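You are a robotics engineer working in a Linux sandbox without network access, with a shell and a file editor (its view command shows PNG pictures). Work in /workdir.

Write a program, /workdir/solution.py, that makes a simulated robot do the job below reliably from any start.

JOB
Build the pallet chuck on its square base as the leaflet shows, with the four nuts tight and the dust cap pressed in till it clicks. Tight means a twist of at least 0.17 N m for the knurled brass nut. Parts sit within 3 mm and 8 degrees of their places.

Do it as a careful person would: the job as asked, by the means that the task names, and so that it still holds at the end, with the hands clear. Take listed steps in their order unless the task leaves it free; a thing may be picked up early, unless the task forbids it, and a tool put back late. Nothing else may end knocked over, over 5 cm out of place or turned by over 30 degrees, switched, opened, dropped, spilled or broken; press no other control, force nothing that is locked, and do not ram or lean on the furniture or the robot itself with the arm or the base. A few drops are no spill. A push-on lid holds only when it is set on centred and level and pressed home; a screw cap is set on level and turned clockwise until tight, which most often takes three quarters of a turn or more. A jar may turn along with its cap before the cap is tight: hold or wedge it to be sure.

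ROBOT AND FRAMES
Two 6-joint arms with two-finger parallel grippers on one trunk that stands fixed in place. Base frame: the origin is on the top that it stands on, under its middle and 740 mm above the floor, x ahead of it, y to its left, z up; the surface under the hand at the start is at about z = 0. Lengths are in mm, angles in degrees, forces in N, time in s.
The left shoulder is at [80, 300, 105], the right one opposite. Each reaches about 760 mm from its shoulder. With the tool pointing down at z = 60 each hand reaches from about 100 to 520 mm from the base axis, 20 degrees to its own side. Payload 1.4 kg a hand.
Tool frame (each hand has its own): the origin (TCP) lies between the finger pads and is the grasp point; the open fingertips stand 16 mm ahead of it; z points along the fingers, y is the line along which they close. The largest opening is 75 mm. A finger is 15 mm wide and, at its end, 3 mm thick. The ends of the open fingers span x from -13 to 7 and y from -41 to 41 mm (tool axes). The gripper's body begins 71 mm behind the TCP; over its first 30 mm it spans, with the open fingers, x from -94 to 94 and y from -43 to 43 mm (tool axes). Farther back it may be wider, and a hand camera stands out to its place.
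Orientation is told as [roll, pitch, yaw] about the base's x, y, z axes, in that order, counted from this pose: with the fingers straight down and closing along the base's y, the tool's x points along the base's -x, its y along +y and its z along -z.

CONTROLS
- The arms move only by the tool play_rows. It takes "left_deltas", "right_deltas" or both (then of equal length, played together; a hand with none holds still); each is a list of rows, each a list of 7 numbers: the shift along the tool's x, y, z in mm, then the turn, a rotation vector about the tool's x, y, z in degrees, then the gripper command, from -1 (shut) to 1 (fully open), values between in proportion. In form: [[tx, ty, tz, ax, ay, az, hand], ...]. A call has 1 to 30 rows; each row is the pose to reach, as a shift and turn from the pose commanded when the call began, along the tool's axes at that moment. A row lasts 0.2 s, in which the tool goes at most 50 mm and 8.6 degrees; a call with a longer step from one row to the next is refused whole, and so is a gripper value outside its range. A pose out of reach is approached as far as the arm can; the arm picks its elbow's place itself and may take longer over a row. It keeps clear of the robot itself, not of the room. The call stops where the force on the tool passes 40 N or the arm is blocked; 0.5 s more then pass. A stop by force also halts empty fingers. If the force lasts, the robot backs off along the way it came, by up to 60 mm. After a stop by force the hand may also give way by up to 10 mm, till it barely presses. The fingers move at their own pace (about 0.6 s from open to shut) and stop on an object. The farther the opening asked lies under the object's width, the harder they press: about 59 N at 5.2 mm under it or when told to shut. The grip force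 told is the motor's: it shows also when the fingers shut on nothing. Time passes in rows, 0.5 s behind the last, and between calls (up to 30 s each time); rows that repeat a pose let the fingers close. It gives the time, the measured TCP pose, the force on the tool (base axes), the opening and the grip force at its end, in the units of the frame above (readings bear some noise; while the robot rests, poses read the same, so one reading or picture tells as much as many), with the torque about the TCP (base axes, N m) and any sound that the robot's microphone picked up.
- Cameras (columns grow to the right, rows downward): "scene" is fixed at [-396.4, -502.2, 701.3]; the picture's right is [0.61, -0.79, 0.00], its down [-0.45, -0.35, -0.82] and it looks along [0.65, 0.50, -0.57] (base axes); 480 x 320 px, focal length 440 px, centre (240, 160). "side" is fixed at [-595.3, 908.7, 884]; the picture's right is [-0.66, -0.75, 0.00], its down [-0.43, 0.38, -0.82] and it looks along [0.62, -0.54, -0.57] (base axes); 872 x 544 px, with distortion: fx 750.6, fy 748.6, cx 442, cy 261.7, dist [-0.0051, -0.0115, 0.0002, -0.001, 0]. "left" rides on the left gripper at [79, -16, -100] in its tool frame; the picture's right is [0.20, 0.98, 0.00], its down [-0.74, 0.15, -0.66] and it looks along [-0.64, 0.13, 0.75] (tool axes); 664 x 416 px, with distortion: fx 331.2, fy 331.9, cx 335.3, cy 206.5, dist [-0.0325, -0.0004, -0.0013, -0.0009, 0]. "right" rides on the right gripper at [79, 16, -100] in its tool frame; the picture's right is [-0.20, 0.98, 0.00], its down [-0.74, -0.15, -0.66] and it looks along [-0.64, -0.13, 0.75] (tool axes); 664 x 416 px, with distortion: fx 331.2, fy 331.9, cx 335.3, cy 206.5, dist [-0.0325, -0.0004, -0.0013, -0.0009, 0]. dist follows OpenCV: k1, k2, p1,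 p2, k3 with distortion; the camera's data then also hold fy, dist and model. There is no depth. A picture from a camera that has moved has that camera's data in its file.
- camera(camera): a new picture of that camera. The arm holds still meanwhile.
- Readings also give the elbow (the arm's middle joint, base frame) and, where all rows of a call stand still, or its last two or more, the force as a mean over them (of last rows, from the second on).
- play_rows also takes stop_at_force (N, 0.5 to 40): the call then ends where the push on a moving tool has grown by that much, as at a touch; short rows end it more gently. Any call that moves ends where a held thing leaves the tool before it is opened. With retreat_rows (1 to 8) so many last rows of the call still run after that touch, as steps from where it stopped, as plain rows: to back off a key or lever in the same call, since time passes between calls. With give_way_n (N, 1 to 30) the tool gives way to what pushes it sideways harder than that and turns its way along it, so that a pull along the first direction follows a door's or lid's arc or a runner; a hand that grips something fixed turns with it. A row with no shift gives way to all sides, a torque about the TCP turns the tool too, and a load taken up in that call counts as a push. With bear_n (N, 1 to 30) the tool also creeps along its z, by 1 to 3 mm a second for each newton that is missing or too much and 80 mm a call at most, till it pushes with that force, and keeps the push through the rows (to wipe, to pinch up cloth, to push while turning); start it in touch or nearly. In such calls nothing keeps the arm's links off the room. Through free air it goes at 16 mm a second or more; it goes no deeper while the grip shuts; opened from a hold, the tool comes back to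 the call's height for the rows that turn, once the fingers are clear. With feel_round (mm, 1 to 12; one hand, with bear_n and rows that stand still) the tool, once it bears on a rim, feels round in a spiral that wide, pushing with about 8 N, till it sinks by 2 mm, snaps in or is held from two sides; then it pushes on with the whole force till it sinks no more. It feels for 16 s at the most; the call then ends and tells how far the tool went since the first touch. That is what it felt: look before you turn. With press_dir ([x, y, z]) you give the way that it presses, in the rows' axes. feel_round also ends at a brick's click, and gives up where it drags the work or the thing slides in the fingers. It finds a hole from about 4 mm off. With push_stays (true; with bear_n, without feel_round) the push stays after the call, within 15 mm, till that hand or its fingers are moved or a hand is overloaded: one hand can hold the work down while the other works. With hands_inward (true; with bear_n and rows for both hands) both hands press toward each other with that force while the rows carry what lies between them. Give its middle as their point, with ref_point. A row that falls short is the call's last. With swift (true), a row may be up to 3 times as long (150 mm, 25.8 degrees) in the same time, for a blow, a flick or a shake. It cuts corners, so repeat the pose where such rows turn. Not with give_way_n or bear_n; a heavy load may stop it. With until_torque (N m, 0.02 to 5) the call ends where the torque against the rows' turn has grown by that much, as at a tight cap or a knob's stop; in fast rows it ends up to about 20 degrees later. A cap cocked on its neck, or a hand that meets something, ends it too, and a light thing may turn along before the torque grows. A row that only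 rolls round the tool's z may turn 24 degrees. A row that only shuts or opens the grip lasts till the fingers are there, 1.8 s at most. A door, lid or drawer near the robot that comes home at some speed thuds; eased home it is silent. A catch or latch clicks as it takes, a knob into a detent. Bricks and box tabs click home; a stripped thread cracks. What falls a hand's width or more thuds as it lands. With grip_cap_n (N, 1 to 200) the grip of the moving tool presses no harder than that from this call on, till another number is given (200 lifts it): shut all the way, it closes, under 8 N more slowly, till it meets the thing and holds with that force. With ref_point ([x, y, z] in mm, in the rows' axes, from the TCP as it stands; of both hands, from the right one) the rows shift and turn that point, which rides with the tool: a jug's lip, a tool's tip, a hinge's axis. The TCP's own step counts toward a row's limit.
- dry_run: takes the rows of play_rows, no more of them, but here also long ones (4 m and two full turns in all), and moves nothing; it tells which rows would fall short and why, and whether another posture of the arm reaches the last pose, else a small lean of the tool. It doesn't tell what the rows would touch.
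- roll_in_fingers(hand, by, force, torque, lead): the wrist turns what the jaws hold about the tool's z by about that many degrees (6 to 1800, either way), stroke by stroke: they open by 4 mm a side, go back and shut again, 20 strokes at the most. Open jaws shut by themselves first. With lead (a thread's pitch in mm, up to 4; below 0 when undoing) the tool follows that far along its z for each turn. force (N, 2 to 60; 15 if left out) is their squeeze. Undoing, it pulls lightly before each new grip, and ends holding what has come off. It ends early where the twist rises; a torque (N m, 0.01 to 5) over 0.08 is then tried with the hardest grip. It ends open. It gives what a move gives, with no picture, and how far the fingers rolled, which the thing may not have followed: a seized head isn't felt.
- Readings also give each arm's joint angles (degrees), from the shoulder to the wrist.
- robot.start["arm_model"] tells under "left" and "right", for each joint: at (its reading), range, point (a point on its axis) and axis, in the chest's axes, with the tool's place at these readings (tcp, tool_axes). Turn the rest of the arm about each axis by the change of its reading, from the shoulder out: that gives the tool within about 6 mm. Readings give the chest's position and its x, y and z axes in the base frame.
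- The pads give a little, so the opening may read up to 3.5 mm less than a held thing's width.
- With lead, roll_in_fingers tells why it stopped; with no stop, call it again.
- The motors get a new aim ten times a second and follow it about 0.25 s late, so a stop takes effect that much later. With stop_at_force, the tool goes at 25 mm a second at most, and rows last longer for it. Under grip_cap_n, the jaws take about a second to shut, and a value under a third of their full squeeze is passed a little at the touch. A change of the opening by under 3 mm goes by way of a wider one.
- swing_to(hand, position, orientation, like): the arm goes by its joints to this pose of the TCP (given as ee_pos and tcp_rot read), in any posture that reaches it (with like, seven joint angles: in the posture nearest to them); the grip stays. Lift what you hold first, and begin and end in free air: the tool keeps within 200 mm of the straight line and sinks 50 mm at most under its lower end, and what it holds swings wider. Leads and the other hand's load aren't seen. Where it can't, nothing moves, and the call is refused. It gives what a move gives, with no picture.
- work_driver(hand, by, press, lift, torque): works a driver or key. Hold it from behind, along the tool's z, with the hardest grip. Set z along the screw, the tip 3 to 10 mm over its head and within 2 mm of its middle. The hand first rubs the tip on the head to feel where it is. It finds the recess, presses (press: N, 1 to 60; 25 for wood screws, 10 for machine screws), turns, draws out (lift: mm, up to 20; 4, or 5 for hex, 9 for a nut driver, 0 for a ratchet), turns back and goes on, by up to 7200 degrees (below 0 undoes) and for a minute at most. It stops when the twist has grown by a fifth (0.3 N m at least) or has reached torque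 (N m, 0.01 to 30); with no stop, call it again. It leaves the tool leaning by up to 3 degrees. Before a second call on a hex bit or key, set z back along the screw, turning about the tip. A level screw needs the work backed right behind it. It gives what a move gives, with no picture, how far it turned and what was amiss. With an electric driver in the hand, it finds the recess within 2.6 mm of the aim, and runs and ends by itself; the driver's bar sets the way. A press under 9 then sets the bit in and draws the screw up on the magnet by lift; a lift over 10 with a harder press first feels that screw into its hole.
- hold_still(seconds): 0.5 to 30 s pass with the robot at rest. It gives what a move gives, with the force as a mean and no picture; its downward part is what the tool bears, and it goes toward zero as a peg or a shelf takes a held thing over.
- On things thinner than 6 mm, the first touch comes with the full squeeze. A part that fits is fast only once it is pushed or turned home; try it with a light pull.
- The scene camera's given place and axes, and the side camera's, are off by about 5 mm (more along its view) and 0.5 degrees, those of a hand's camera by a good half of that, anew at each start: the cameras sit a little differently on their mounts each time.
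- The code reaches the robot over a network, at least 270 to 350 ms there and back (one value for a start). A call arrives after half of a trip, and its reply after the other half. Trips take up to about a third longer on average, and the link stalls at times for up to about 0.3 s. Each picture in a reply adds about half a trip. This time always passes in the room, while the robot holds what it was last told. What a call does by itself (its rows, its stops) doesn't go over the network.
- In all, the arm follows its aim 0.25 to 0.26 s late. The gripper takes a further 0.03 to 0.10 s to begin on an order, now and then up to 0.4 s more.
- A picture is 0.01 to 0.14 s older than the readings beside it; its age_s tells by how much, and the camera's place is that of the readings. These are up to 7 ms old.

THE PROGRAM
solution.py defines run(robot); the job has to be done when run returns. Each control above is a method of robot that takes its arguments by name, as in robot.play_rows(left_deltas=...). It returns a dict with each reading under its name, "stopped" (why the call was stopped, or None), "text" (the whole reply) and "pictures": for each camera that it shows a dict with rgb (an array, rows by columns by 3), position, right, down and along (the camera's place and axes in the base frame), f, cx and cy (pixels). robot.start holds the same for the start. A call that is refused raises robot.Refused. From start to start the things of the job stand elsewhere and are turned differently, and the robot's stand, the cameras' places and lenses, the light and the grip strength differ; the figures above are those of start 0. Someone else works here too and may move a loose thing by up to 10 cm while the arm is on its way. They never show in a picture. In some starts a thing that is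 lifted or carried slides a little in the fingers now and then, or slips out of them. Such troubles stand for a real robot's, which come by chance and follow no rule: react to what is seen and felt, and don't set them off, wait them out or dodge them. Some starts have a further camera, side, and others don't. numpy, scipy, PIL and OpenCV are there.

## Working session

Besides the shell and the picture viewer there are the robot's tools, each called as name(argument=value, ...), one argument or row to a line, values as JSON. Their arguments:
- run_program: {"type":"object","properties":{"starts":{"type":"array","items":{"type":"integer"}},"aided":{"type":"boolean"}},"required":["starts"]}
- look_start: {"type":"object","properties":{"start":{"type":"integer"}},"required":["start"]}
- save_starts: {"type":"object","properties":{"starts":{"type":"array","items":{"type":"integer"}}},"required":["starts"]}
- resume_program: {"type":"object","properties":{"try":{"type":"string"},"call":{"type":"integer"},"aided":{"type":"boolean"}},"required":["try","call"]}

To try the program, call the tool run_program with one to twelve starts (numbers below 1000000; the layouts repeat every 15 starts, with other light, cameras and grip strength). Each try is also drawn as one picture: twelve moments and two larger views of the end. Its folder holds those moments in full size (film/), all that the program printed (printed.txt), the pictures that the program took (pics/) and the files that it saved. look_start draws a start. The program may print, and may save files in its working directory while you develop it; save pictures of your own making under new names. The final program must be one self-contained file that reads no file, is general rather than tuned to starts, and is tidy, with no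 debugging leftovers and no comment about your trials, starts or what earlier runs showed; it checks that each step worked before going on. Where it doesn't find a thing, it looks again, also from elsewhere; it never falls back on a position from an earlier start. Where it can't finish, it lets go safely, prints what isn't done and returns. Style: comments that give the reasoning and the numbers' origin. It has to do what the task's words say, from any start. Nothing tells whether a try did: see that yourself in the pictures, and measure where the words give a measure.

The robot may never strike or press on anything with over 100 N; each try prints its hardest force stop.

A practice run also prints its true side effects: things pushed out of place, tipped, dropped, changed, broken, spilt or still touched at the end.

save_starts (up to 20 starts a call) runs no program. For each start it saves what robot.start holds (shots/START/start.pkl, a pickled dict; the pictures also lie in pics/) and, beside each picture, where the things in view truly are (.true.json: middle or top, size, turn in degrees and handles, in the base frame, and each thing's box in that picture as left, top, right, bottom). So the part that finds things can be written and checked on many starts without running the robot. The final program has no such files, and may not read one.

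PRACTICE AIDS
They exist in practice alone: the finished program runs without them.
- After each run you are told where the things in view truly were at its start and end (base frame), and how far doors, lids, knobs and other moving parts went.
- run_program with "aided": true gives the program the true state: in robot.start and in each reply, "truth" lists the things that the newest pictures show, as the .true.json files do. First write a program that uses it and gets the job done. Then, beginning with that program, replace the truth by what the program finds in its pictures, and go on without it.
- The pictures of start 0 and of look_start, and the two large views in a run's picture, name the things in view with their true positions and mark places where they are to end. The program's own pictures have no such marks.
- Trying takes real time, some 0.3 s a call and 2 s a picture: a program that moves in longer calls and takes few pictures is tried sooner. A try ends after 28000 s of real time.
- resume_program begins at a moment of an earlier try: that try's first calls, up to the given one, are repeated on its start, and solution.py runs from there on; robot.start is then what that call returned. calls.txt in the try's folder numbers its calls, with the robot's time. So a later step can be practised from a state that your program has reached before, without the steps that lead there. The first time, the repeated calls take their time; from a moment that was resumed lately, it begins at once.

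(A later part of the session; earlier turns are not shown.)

```bash
cd /workdir; ls runs; du -sh runs/*; df -h . | tail -1; wc runs/014_start0/log.txt; awk '$1>=990 && $1<=1400' runs/014_start0/log.txt | cut -c1-170 | grep -v '^[0-9]* base ' | head -230
```

```text
002_start3
003_start0
004_start0
005_start1
005_start14
005_start3
005_start4
006_start0
006_start10
006_start11
006_start12
006_start13
006_start14
006_start2
006_start5
006_start6
006_start7
006_start8
006_start9
007_start0
007_start6
008_start0
009_start0
010_start0
011_start0
012_start0
013_start0
014_start0
1.5M	runs/002_start3
11M	runs/003_start0
31M	runs/004_start0
64M	runs/005_start1
65M	runs/005_start14
78M	runs/005_start3
64M	runs/005_start4
47M	runs/006_start0
46M	runs/006_start10
46M	runs/006_start11
47M	runs/006_start12
47M	runs/006_start13
47M	runs/006_start14
46M	runs/006_start2
46M	runs/006_start5
47M	runs/006_start6
46M	runs/006_start7
46M	runs/006_start8
47M	runs/006_start9
22M	runs/007_start0
107M	runs/007_start6
5.5M	runs/008_start0
90M	runs/009_start0
8.3M	runs/010_start0
21M	runs/011_start0
8.3M	runs/012_start0
26M	runs/013_start0
15G	runs/014_start0
/dev/vda        252G   19G   64G  23% /
  7788  69928 357622 runs/014_start0/log.txt
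991 nut 0.67 1.00 70.57 1912.20
992 stroke [ -1. -15. 19.] lag[ 0.1 -0.8 4. ] F[-7. 4. -0.] w20.6 1915.50
994 nut 0.68 1.00 70.70 1918.00
995 CHECKPOINT real 2705 sim 1920
995 STROKE left 21 0.00
997 nut 0.67 1.00 70.43 1922.80
1002 twist 20 0 [2. 6. 6.] 0.69 lag[0.2 0.3 0. ] F[-1. 1. -2.] w20.9
1003 twist 20 1 [ 6. 7. 15.] 1.36 lag[0.6 0.9 0.3] F[-2. 2. -3.] w20.8
1004 twist 20 2 [ 4. 5. 15.] 1.24 lag[0.7 0.8 0.5] F[-1. 1. -3.] w21.0
1005 twist 20 3 [ 8. -2. 20.] 1.23 lag[1. 0.4 0.8] F[-3. 1. -2.] w20.7
1006 twist 20 4 [ 0. -7. 21.] 1.20 lag[1.4 0. 0.9] F[ 2. -0. -0.] w21.5
1007 twist 20 5 [0. 0. 8.] 0.59 lag[0.4 0.4 1. ] F[-5. 3. -5.] w20.9
1008 twist 20 6 [ 7. -6. 21.] 1.27 lag[1. 0.1 1. ] F[-3. 4. -4.] w20.8
1009 twist 20 7 [-2. -1. 14.] 0.92 lag[-0.1 0.4 1.4] F[-3. 3. -3.] w21.2
1010 twist 20 8 [-3. -6. 17.] 1.13 lag[0.6 0.2 1.1] F[-4. 6. -3.] w20.6
1011 twist 20 9 [-2. -3. 21.] 1.39 lag[0.1 0.2 1.7] F[ 0. -2. -1.] w21.0
1012 twist 20 10 [-2. 0. 6.] 0.44 lag[ 0.1 -0.4 1.4] F[-2. 3. -3.] w20.9
1013 twist 20 11 [-4. -3. 24.] 1.53 lag[ 0.1 -1.3 1.5] F[ 0. 0. -2.] w20.8
1014 twist 20 12 [ 4. -3. 15.] 0.95 lag[ 0.2 -0.1 1.6] F[-2. 3. -2.] w21.2
1015 twist 20 13 [ 6. 16. 11.] 1.03 lag[-0.1 -1.5 1.6] F[ 1. -1. 1.] w20.8
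1016 twist 20 14 [ -3. -10. 20.] 1.40 lag[-0.4 -0.9 1.4] F[-3. 2. -2.] w20.9
1017 twist 20 15 [ 3. -1. 9.] 0.64 lag[-0.3 -0.5 1.6] F[ 3. -4. 2.] w20.7
1018 twist 20 16 [ 2. -5. 20.] 1.64 lag[-0.1 0.1 1.9] F[ 3. -4. 1.] w20.6
1019 twist 20 17 [-11. -9. 13.] 1.23 lag[-1.1 -0.3 1.9] F[ 1. -2. 0.] w21.3
1020 twist 20 18 [-10. -4. 8.] 1.39 lag[-1.8 -0.4 1.5] F[ 1. -1. 1.] w20.7
1021 twist 20 19 [-6. -2. 15.] 1.27 lag[-1.6 0.7 1.9] F[ 1. -2. 1.] w21.2
1024 STROKE left 21 0.00
1027 nut 0.70 1.00 70.69 1968.00
1030 twist 20 0 [-6. -9. 15.] 1.07 lag[-0.5 0.6 -2.2] F[-6. 3. -5.] w21.1
1031 twist 20 1 [-5. 0. 13.] 0.69 lag[-0.4 0.4 -1.7] F[-2. 1. -5.] w21.0
1032 twist 20 2 [15. 4. 17.] 1.22 lag[ 0.2 1.4 -1.5] F[-1. 1. -4.] w20.9
1033 twist 20 3 [10. 3. 14.] 0.83 lag[ 1.1 1.8 -1.2] F[-2. 1. -4.] w21.1
1034 twist 20 4 [ 1. -2. 16.] 1.16 lag[ 1.5 1.3 -0.9] F[-3. 2. -2.] w20.8
1035 twist 20 5 [-2. -3. 26.] 1.66 lag[ 2.1 0.8 -0.6] F[ 3. -1. -1.] w20.8
1036 twist 20 6 [ -4. -10. 21.] 1.28 lag[ 1.3 0.3 -0.7] F[-7. 2. -4.] w21.1
1037 twist 20 7 [-9. -6. 10.] 0.43 lag[ 0.7 -0. -0.3] F[-5. 3. -4.] w20.9
1038 twist 20 8 [ -3. -10. 24.] 1.33 lag[-0.8 -0.1 -0.2] F[-7. 3. -3.] w21.0
1039 twist 20 9 [ 0. 0. 17.] 0.89 lag[-0.8 -0.2 -0.2] F[-7. 4. -3.] w21.1
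1040 twist 20 10 [ 6. -4. 17.] 1.25 lag[-0.1 -0.8 0.2] F[ 1. -2. -1.] w20.6
1041 twist 20 11 [ 6. -13. 16.] 1.18 lag[ 0.4 -1.3 0.1] F[-1. 0. -1.] w21.1
1042 twist 20 12 [ 2. -10. 7.] 0.46 lag[-0.1 -0.5 0. ] F[-6. 4. -5.] w20.8
1043 twist 20 13 [ 1. -1. 21.] 1.49 lag[-0.1 -1.2 0.4] F[ 3. -3. 1.] w20.8
1044 twist 20 14 [-5. -9. 11.] 1.12 lag[-0.5 -0.9 0.3] F[-2. 2. -3.] w21.1
1045 twist 20 15 [ 4. 4. 15.] 1.26 lag[-0.9 -0.9 0.5] F[ 2. -2. 0.] w20.6
1046 twist 20 16 [ -3. -11. 14.] 1.40 lag[-0.9 -0.3 0.5] F[ 2. -1. -0.] w21.1
1047 twist 20 17 [-9. -9. 6.] 0.71 lag[-1. -0.5 0.7] F[ 3. -1. 1.] w20.8
1048 twist 20 18 [ 5. 17. 18.] 1.41 lag[-2. -1.7 0.8] F[ 6. -3. 1.] w20.8
1049 twist 20 19 [ 0. 9. 19.] 1.22 lag[-3.1 -1.7 0.9] F[ 5. -4. 0.] w21.1
1052 STROKE left 21 0.00
1055 nut 0.66 1.00 70.50 2010.20
1058 twist 20 0 [-8. -3. 5.] 0.18 lag[-0. 0.9 0. ] F[-3. 1. -5.] w21.3
1059 twist 20 1 [-2. -2. 6.] 0.69 lag[0.3 0.7 0.1] F[-2. 2. -3.] w20.8
1060 twist 20 2 [ 9. 12. 6.] 0.70 lag[0.5 0.8 0.3] F[-0. 0. -3.] w20.7
1061 twist 20 3 [ 5. 9. 12.] 1.21 lag[0.1 0.5 0.3] F[-2. 1. -3.] w20.7
1062 twist 20 4 [-6. 5. 25.] 1.21 lag[0.9 0.5 0.3] F[-2. 2. -2.] w21.0
1063 twist 20 5 [-1. 1. 16.] 1.12 lag[1. 0.2 0.4] F[-0. 0. -2.] w21.0
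1064 twist 20 6 [ -5. -10. 14.] 0.64 lag[0.3 0.6 0.8] F[-4. 2. -4.] w21.0
1065 twist 20 7 [ 7. 2. 17.] 1.28 lag[-0. -0.4 1.1] F[-1. 1. -4.] w20.8
1066 twist 20 8 [ 4. 2. 12.] 1.31 lag[-0.2 -0.3 1.2] F[ 3. -2. 0.] w21.1
1067 twist 20 9 [ 5. -5. 12.] 0.98 lag[-0.6 0.1 1.3] F[-2. 1. -3.] w20.9
1068 twist 20 10 [-7. 8. 16.] 1.16 lag[ 0.6 -1. 1.5] F[ 4. -2. 0.] w21.1
1069 twist 20 11 [ 7. -11. 5.] 0.81 lag[ 0.5 -1.1 1.6] F[ 2. -2. -1.] w21.1
1070 twist 20 12 [ 7. -6. 21.] 1.05 lag[ 0.1 -1.1 1.6] F[ 2. -3. 0.] w21.0
1071 twist 20 13 [-10. 5. 15.] 1.12 lag[-0.1 -1.1 1.5] F[ 3. -1. -1.] w21.1
1072 twist 20 14 [-2. -5. 5.] 0.55 lag[-0.4 -0.7 1.8] F[ 0. -0. -1.] w20.7
1073 twist 20 15 [ 3. -1. 11.] 1.00 lag[-0.4 -0.2 1.9] F[ 3. -2. 0.] w20.8
1074 twist 20 16 [-1. 5. 8.] 0.75 lag[-0.4 -0.2 1.9] F[1. 0. 0.] w20.8
1075 twist 20 17 [-5. -6. 18.] 1.14 lag[-1. -0.4 1.8] F[-0. 1. -1.] w21.0
1076 twist 20 18 [-6. -7. 19.] 0.93 lag[-0.8 -0.3 1.8] F[-0. 0. -1.] w20.7
1077 twist 20 19 [-17. -7. 1.] 0.67 lag[-2. -0.4 1.9] F[ 0. -0. 1.] w20.7
1080 STROKE left 15 8.00
1082 nut 0.70 1.00 70.85 2050.90
1085 twist 20 0 [ 4. 6. 14.] 1.14 lag[ 0.8 0.1 -0.1] F[-1. 2. -2.] w20.8
1086 twist 20 1 [ 7. -3. 18.] 0.89 lag[ 0.6 -0.3 0.2] F[ 4. -3. 1.] w20.9
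1087 twist 20 2 [ 4. -3. 5.] 0.94 lag[ 0.1 -0.4 -0.1] F[ 1. -1. 1.] w20.8
1088 twist 20 3 [-3. -8. 22.] 1.04 lag[1.1 0.1 0.3] F[-6. 5. -4.] w21.2
1089 twist 20 4 [ 0. -1. 3.] 0.67 lag[ 0.5 -0.6 0.6] F[-6. 5. -4.] w21.2
1090 twist 20 5 [-17. 11. 10.] 1.26 lag[ 0.5 -0.7 0.6] F[-4. 5. -2.] w20.8
1091 twist 20 6 [ 5. 4. 13.] 1.13 lag[ 0.2 -1.1 1.1] F[ 5. -4. 2.] w21.1
1092 twist 20 7 [-4. -3. 10.] 0.54 lag[-0.3 -1.1 0.7] F[-1. 2. -1.] w20.9
1093 twist 20 8 [-3. -7. 20.] 1.27 lag[ 0.3 -1.9 0.9] F[ 1. -1. 1.] w21.0
1094 twist 20 9 [ 1. -5. 10.] 1.00 lag[ 0.3 -1. 1.1] F[ 7. -4. 1.] w20.9
1095 twist 20 10 [ -1. -13. 26.] 1.35 lag[-0.7 -1.4 0.8] F[-3. 2. -0.] w21.0
1096 twist 20 11 [-2. -5. 20.] 0.95 lag[-1. -0.8 0.7] F[-5. 4. -3.] w21.3
1097 twist 20 12 [ -2. -14. 15.] 0.65 lag[-1. -0.5 0.8] F[-5. 5. -3.] w21.0
1098 twist 20 13 [-3. -3. 18.] 1.32 lag[-1.4 -1.5 1. ] F[-3. 1. -1.] w21.1
1101 STROKE left 21 0.00
1103 nut 0.63 1.00 70.37 2084.70
1107 twist 20 0 [-10. -6. 10.] 0.79 lag[ 0.1 0.4 -0.9] F[-5. 4. 0.] w21.1
1108 twist 20 1 [15. 4. 7.] 1.29 lag[ 0.5 0.7 -0.6] F[ 2. -1. -0.] w21.0
1109 twist 20 2 [-5. -5. 15.] 1.10 lag[ 0.8 0.8 -0.5] F[-1. 1. -0.] w21.1
1110 twist 20 3 [ 7. -4. 13.] 1.27 lag[ 0.4 0.4 -0.2] F[-4. 4. -0.] w20.8
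1111 twist 20 4 [-3. -3. 19.] 1.35 lag[0.7 0.3 0.1] F[-1. 3. -0.] w20.9
1112 twist 20 5 [ 0. -10. 10.] 0.97 lag[ 0.4 -0.2 0.4] F[-4. 4. 0.] w21.0
1113 twist 20 6 [ 3. 0. 27.] 1.36 lag[-0. -0.5 0.3] F[-4. 3. 1.] w20.9
1114 twist 20 7 [-1. -3. 9.] 1.06 lag[-0.4 -0.1 0.6] F[-2. 2. 1.] w21.1
1115 twist 20 8 [11. -4. 12.] 1.30 lag[-0.1 -0.4 1. ] F[-0. 1. 0.] w21.0
1116 twist 20 9 [ 2. 1. 18.] 1.08 lag[-0. -0.8 1. ] F[-1. 3. 0.] w21.0
1117 twist 20 10 [-3. 0. 8.] 0.78 lag[ 0.4 -1.4 1. ] F[ 3. -4. 0.] w20.7
1118 twist 20 11 [-1. -4. 24.] 1.48 lag[-0.3 -0.7 1. ] F[ 0. 1. -2.] w20.7
1119 twist 20 12 [ 0. 3. 16.] 1.09 lag[-0.2 -1.3 1.5] F[ 4. -5. 0.] w21.1
1120 twist 20 13 [ 0. -6. 20.] 1.34 lag[-0.5 -0.8 1.2] F[-2. 3. -2.] w20.7
1121 twist 20 14 [ -6. -12. 22.] 1.28 lag[-0.4 -0.3 1.4] F[ 1. -4. 2.] w21.1
1122 twist 20 15 [ 0. -1. 9.] 0.95 lag[-0.8 -1.2 1.3] F[ 0. 1. -1.] w20.8
1123 twist 20 16 [ 4. -8. 15.] 1.44 lag[-1. -1. 1.3] F[ 1. -4. 1.] w20.7
1124 twist 20 17 [ -4. -10. 21.] 0.76 lag[-0.3 0.4 1.3] F[-2. 2. -2.] w21.0
1125 twist 20 18 [-7. -4. 12.] 1.08 lag[-1.5 -0.5 1.3] F[ 1. -1. -0.] w20.6
1126 twist 20 19 [-1. -1. 21.] 0.83 lag[-0.9 0.7 1.6] F[ 0. -2. 1.] w21.0
1129 STROKE left 21 0.00
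1132 nut 0.71 1.00 70.62 2128.30
1135 twist 20 0 [ 2. 12. 7.] 0.85 lag[-0.3 0.4 -1.8] F[ 0. 1. -2.] w20.6
1136 twist 20 1 [-2. 16. 13.] 1.20 lag[ 0.1 0.9 -1.6] F[-2. 0. -3.] w20.6
1137 twist 20 2 [ 4. 16. 17.] 1.37 lag[ 0.1 0.5 -1.5] F[-2. 1. -3.] w20.6
1138 twist 20 3 [13. 5. 18.] 1.44 lag[ 0.1 0.6 -1.6] F[-4. 1. -4.] w20.7
1139 twist 20 4 [10. 11. 17.] 1.00 lag[ 1.2 0.4 -1. ] F[ 1. -1. -2.] w21.1
1140 twist 20 5 [ -3. -11. 13.] 0.91 lag[ 0.8 0.5 -0.8] F[-7. 2. -4.] w20.9
1141 twist 20 6 [ 3. -1. 20.] 1.17 lag[ 0.8 -0.3 -0.6] F[-2. 0. -2.] w21.0
1142 twist 20 7 [ 7. -9. 14.] 0.49 lag[ 0.7 0.1 -0.5] F[-8. 3. -4.] w21.0
1143 twist 20 8 [-6. -8. 15.] 1.60 lag[ 0. -0.7 -0.2] F[-3. -0. -3.] w20.9
1144 twist 20 9 [ 2. -6. 13.] 1.07 lag[-0.7 -0.6 -0.1] F[-3. 2. -2.] w21.0
1145 twist 20 10 [7. 1. 8.] 0.65 lag[ 0.3 -0.9 0. ] F[ 3. -1. 1.] w20.8
1146 twist 20 11 [ 6. -11. 13.] 1.16 lag[-0.2 -0.8 -0.2] F[-2. 0. -1.] w21.1
1147 twist 20 12 [-2. -5. 10.] 0.74 lag[ 0.3 -1. 0.3] F[ 3. -2. 0.] w21.1
1148 twist 20 13 [ 4. -11. 25.] 1.37 lag[-0.2 -0.4 0.2] F[-2. 1. -2.] w20.9
1149 twist 20 14 [ 4. -6. 13.] 0.92 lag[-0.3 -1.4 0.4] F[ 4. -3. 1.] w20.7
1150 twist 20 15 [-1. 18. 18.] 0.71 lag[-0.6 -1.2 0.4] F[ 5. -3. 1.] w20.6
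1151 twist 20 16 [-8. -6. 16.] 1.64 lag[-0.6 -0.6 0.3] F[ 3. -3. 1.] w20.7
1152 twist 20 17 [-3. -3. 10.] 0.66 lag[-0.7 0.2 0.6] F[ 4. -2. 1.] w21.4
1153 twist 20 18 [ 8. 16. 26.] 1.19 lag[-1.2 -0.6 0.6] F[ 7. -4. 1.] w20.9
1154 twist 20 19 [-14. -4. 19.] 1.31 lag[-1.8 -0.3 0.5] F[ 3. -2. 0.] w21.1
1157 STROKE left 21 0.00
1160 nut 0.71 1.00 70.30 2170.50
1164 twist 20 0 [-2. 9. 13.] 0.73 lag[ 0.4 -0.1 -1.2] F[-0. -2. -4.] w21.0
1165 twist 20 1 [ 9. -6. 24.] 1.41 lag[-0.2 -0.2 -1.2] F[-5. 1. -4.] w21.0
1166 twist 20 2 [ 0. -6. 16.] 1.38 lag[-0.5 -0. -1. ] F[-2. 0. -3.] w21.1
1167 twist 20 3 [6. 3. 1.] 0.42 lag[ 0.1 1.3 -0.7] F[-1. 1. -3.] w21.1
1168 twist 20 4 [-2. 0. 15.] 1.22 lag[ 0.3 1.1 -0.6] F[-4. 2. -4.] w20.7
1169 twist 20 5 [-2. -7. 13.] 0.95 lag[ 0.2 0.8 -0.3] F[-2. 2. -2.] w21.0
1170 twist 20 6 [-1. 0. 5.] 0.43 lag[ 0.2 0.8 -0.2] F[-2. 1. -3.] w21.0
1171 twist 20 7 [-8. 8. 13.] 1.08 lag[ 1. 0.5 -0.1] F[ 1. 1. -2.] w20.9
1172 twist 20 8 [-12. 3. 2.] 0.47 lag[0.2 0.8 0.3] F[-1. 2. -2.] w20.9
1173 twist 20 9 [ 5. -8. 10.] 0.51 lag[ 1.1 -0. 0.6] F[ 2. -0. 0.] w20.8
1174 twist 20 10 [ 8. -14. 15.] 0.85 lag[ 0.5 -0.2 0.6] F[ 2. -2. -0.] w21.1
1175 twist 20 11 [ 5. -13. 6.] 0.65 lag[ 0.8 -1.1 0.9] F[-0. -0. -0.] w21.1
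1176 twist 20 12 [-7. 1. 14.] 1.20 lag[ 0.5 -1.2 0.9] F[ 2. -1. -0.] w20.8
1177 twist 20 13 [-4. -6. 11.] 0.94 lag[ 0.1 -0.7 1. ] F[ 1. 1. -2.] w20.9
1178 twist 20 14 [ 4. -14. 8.] 0.67 lag[-0.1 -1.4 1. ] F[ 0. -2. 1.] w20.9
1179 twist 20 15 [ 2. -9. 17.] 1.09 lag[-0.5 0.1 1.2] F[-1. 1. -1.] w21.0
1180 twist 20 16 [-5. -8. 5.] 0.59 lag[-0.3 -0.2 1.3] F[ 1. -2. 0.] w20.9
1181 twist 20 17 [ 1. -4. 14.] 0.75 lag[-0.5 0.4 1.3] F[ 3. -1. 0.] w21.0
1182 twist 20 18 [-13. -2. 8.] 0.99 lag[-1. -0.1 1.6] F[ 2. -0. -2.] w20.8
1183 twist 20 19 [ 1. 7. 14.] 0.37 lag[-1.9 -0.3 1.5] F[ 2. -3. 1.] w20.9
1186 STROKE left 15 8.00
1188 nut 0.71 1.00 70.99 2211.60
1192 twist 20 0 [ 6. 3. 16.] 1.16 lag[ 0.5 -0.1 2.2] F[-2. 1. 0.] w20.8
1193 twist 20 1 [-4. -1. 15.] 0.91 lag[ 0.6 -0.5 2.3] F[-2. 2. 0.] w21.1
1194 twist 20 2 [ 1. 0. 18.] 0.96 lag[-0.1 -0.9 2.8] F[-1. 1. -0.] w21.1
1195 twist 20 3 [-3. 9. 18.] 1.56 lag[ 0.4 -1.1 2.5] F[-1. 2. -1.] w20.9
1196 twist 20 4 [ 9. 2. 14.] 0.69 lag[ 0.8 -0.2 2.9] F[ 4. -4. 2.] w20.6
1197 twist 20 5 [-3. 3. 20.] 1.32 lag[ 0.8 -1.2 2.8] F[-2. 2. -0.] w20.7
1198 twist 20 6 [ 5. 1. 16.] 0.92 lag[ 0.5 -1.5 2.9] F[1. 0. 0.] w21.1
1199 twist 20 7 [-6. 0. 14.] 0.61 lag[ 0.1 -1.4 2.7] F[-2. 2. 1.] w20.7
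1200 twist 20 8 [ 2. -8. 23.] 1.15 lag[ 0.6 -0.8 3.1] F[ 4. -4. 0.] w20.8
1201 twist 20 9 [-1. -7. 13.] 0.69 lag[ 0.6 -0.7 3. ] F[ 3. -4. 2.] w21.0
1202 twist 20 10 [ 0. 21. 8.] 1.24 lag[-0.6 -1.1 3.1] F[ 8. -6. 3.] w20.6
1203 twist 20 11 [-3. -5. 15.] 1.04 lag[ 0.1 -0.1 2.4] F[-6. 3. -0.] w20.9
1204 twist 20 12 [ -1. -11. 10.] 0.85 lag[-1. -0.7 2.3] F[-4. 4. -0.] w20.6
1205 twist 20 13 [-1. -4. 18.] 1.20 lag[-0.1 0.1 3. ] F[ 2. -1. 0.] w21.0
1208 CHECKPOINT real 3262 sim 2239
1208 PLAN key block 2.13 left [144.2 5.2] 0.00 12
1210 pick 0.65 1.00 [ 1.8 0.6 -0.1 -0.1 -0. 0.1]
1213 pick 0.70 1.00 [-0.4 -0.2 0.1 -0.1 -0. 4.8]
1216 grip [ 0.9 -0.7 1.5 0.3 0. -0.3] lag[-0.8 0.2 3.5] F[-0. 2. -0.] w11.6
1218 held 0.69 0.30 0.51 [-2.1 0.1 -0. -0. 5.1 0. ]
1220 held 0.80 0.29 0.80 [ 0.5 0. 0. -0. -0.8 0. ]
1223 held 0.78 0.25 0.78 [-0. -0. -0. 0. -0.5 -0. ]
1225 above 72.50 [ 0. -0.1] lag[-1.9 -0.5 3.6] F[-1. 1. -2.] w11.6
1226 down 70.40 [0.8 0.7] lag[-1. -1.2 5.5] F[ 1. -2. 2.] w11.6
1227 down 70.32 [0.6 0.8] lag[-0.4 -1.6 9.4] F[ 1. -2. 4.] w11.6
1228 rub 67.33 [ 0.1 -0.3] lag[-1.6 -0.8 2.9] F[-1. 2. -2.] w11.6
1229 down 65.83 [-0.2 -0.4] lag[-1.9 -0.4 5.3] F[ 1. -1. -0.] w11.6
1230 down 64.32 [ 0.2 -0.3] lag[-2. -0.5 7.8] F[-1. 2. 1.] w11.6
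1231 down 64.18 [-0.3 0.2] lag[-2.2 -0.7 10.1] F[ 0. -2. 5.] w11.6
1235 done 0.59 0.71 [-0.4 -0.8 2.1 -2.4 0.6 2.1]
1235 CHECKPOINT real 3329 sim 2282
1235 PLAN key block 2.53 left [ 228.5 -129.1] 8.00 12
1237 pick 0.63 1.00 [ 2.1 -1.6 -0. -0.1 -0. 2.9]
1240 pick 0.50 1.00 [-0. 1. -0.1 -0. 0. -1.6]
1243 grip [ 0.1 0.4 -0.2 -0.1 -0.2 0.4] lag[-1.5 -1.1 2.2] F[-0. 2. -0.] w11.3
1245 held 0.75 0.31 0.62 [-2.5 0. -0. -0. 4.7 0. ]
1247 held 0.80 0.31 0.80 [ 0.1 0. 0. -0. -0.4 0. ]
1250 held 0.84 0.31 0.84 [ 0.2 -0. 0.1 0. -0.6 -0. ]
1256 above 72.46 [ 0.5 -0.1] lag[-0.4 -0.5 2.3] F[ 0. 0. -0.] w11.3
1257 down 70.02 [-0. -0.2] lag[-0.5 -0.8 3.9] F[0. 0. 1.] w11.3
1258 down 66.54 [-0.3 -0.2] lag[-0.7 -0.9 4.4] F[ 0. 0. -0.] w11.3
1259 down 64.24 [-0.3 -0.3] lag[-0.7 -0.8 6.1] F[-1. 1. 1.] w11.3
1260 down 64.04 [-0.2 -0.2] lag[-0.8 -1. 8.7] F[-1. 0. 4.] w11.3
1264 done 0.71 0.81 [-0.2 0.6 1.5 1.3 1.3 2.1]
1264 CHECKPOINT real 3376 sim 2325
1264 PLAN key block 3.85 left [ 305. -118.3] 16.00 12
1266 pick 0.59 1.00 [ 1.2 -0.8 0.1 -0.1 -0. 1.8]
1269 pick 0.49 1.00 [-0.2 0. -0.2 -0. -0. -2.4]
1274 grip [-0. 0.4 0.2 0.1 -0.2 0.1] lag[-1.8 -2.1 4.5] F[ 1. -2. 0.] w11.5
1276 held 0.62 0.48 0.60 [ 0.3 0.1 -0.1 -0.1 -1.4 0.1]
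1278 held 0.61 0.47 0.61 [-0.1 0.1 -0.1 -0. -0.1 0. ]
1281 held 0.70 0.44 0.70 [-0. 0. -0. -0. -0.1 0. ]
1287 above 72.42 [0.5 0.5] lag[-1.4 -0.6 1.6] F[-2. 1. -1.] w11.5
1288 down 69.67 [-0.3 -0.3] lag[-1.3 -0.4 2.8] F[-1. 1. -1.] w11.5
1289 down 66.73 [ 0.3 -0.1] lag[-1.2 -1. 3.9] F[1. 0. 2.] w11.5
1290 down 65.14 [ 0.3 -0.3] lag[-0.8 -1.3 6.3] F[1. 0. 2.] w11.5
1291 down 64.77 [ 0.3 -0.4] lag[-0.5 -1.5 9.5] F[-2. 1. 2.] w11.5
1292 rub 64.76 [-0.1 -0.6] lag[ 0.3 -3.2 5.5] F[-1. 1. 0.] w11.5
1293 down 64.68 [ 0.2 -0. ] lag[ 0.1 -3.7 8.6] F[-1. 1. 2.] w11.5
1297 done 0.60 0.76 [-0. 0.1 1.7 0.3 1.7 -0. ]
1297 CHECKPOINT real 3449 sim 2377
1297 PLAN key block 6.55 left [ 180.6 -207.1] 24.00 12
1299 pick 0.55 1.00 [ 2.2 -2. 0.1 0. 0.1 2.8]
1302 pick 0.45 1.00 [-0.2 1.1 0.3 -0.1 0.1 0.6]
1306 grip [ 1.7 -0.5 -0.1 0.1 0.1 0. ] lag[-2.6 1.8 2.4] F[-1. 6. -0.] w11.2
1308 held 0.45 0.42 0.33 [ 1.5 0. -0. -0. -2.2 -0. ]
1310 held 0.85 0.42 0.85 [-0.1 0. -0. -0. 0.4 0. ]
1312 held 0.84 0.39 0.84 [-0.1 0. 0. -0. 0.3 -0. ]
1316 above 72.53 [-0.4 0.3] lag[-0.9 -0. 1.6] F[ 1. -1. -0.] w11.2
1317 down 70.06 [-0.1 -0.2] lag[-1.1 0. 3.1] F[ 0. -0. -0.] w11.2
1318 down 65.50 [ 0.2 -0.2] lag[-1.4 -0.3 2.5] F[1. 0. 0.] w11.2
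1319 down 65.12 [ 0.3 -0.2] lag[-1.3 -0.1 6.2] F[ 1. -0. 6.] w11.2
1320 rub 64.91 [ 1.1 -0.8] lag[-2.2 -1.2 4.5] F[-2. 1. 1.] w11.2
1321 down 65.17 [-0.3 -0.1] lag[-2.7 -1.6 8.1] F[ 0. -1. 3.] w11.2
1323 held 0.85 0.39 0.85 [-0.1 -0. 0. 0.1 0.2 -0. ]
1323 above 72.72 [-0.1 0.2] lag[-2.6 -1.3 3.5] F[-2. 1. -2.] w11.2
```

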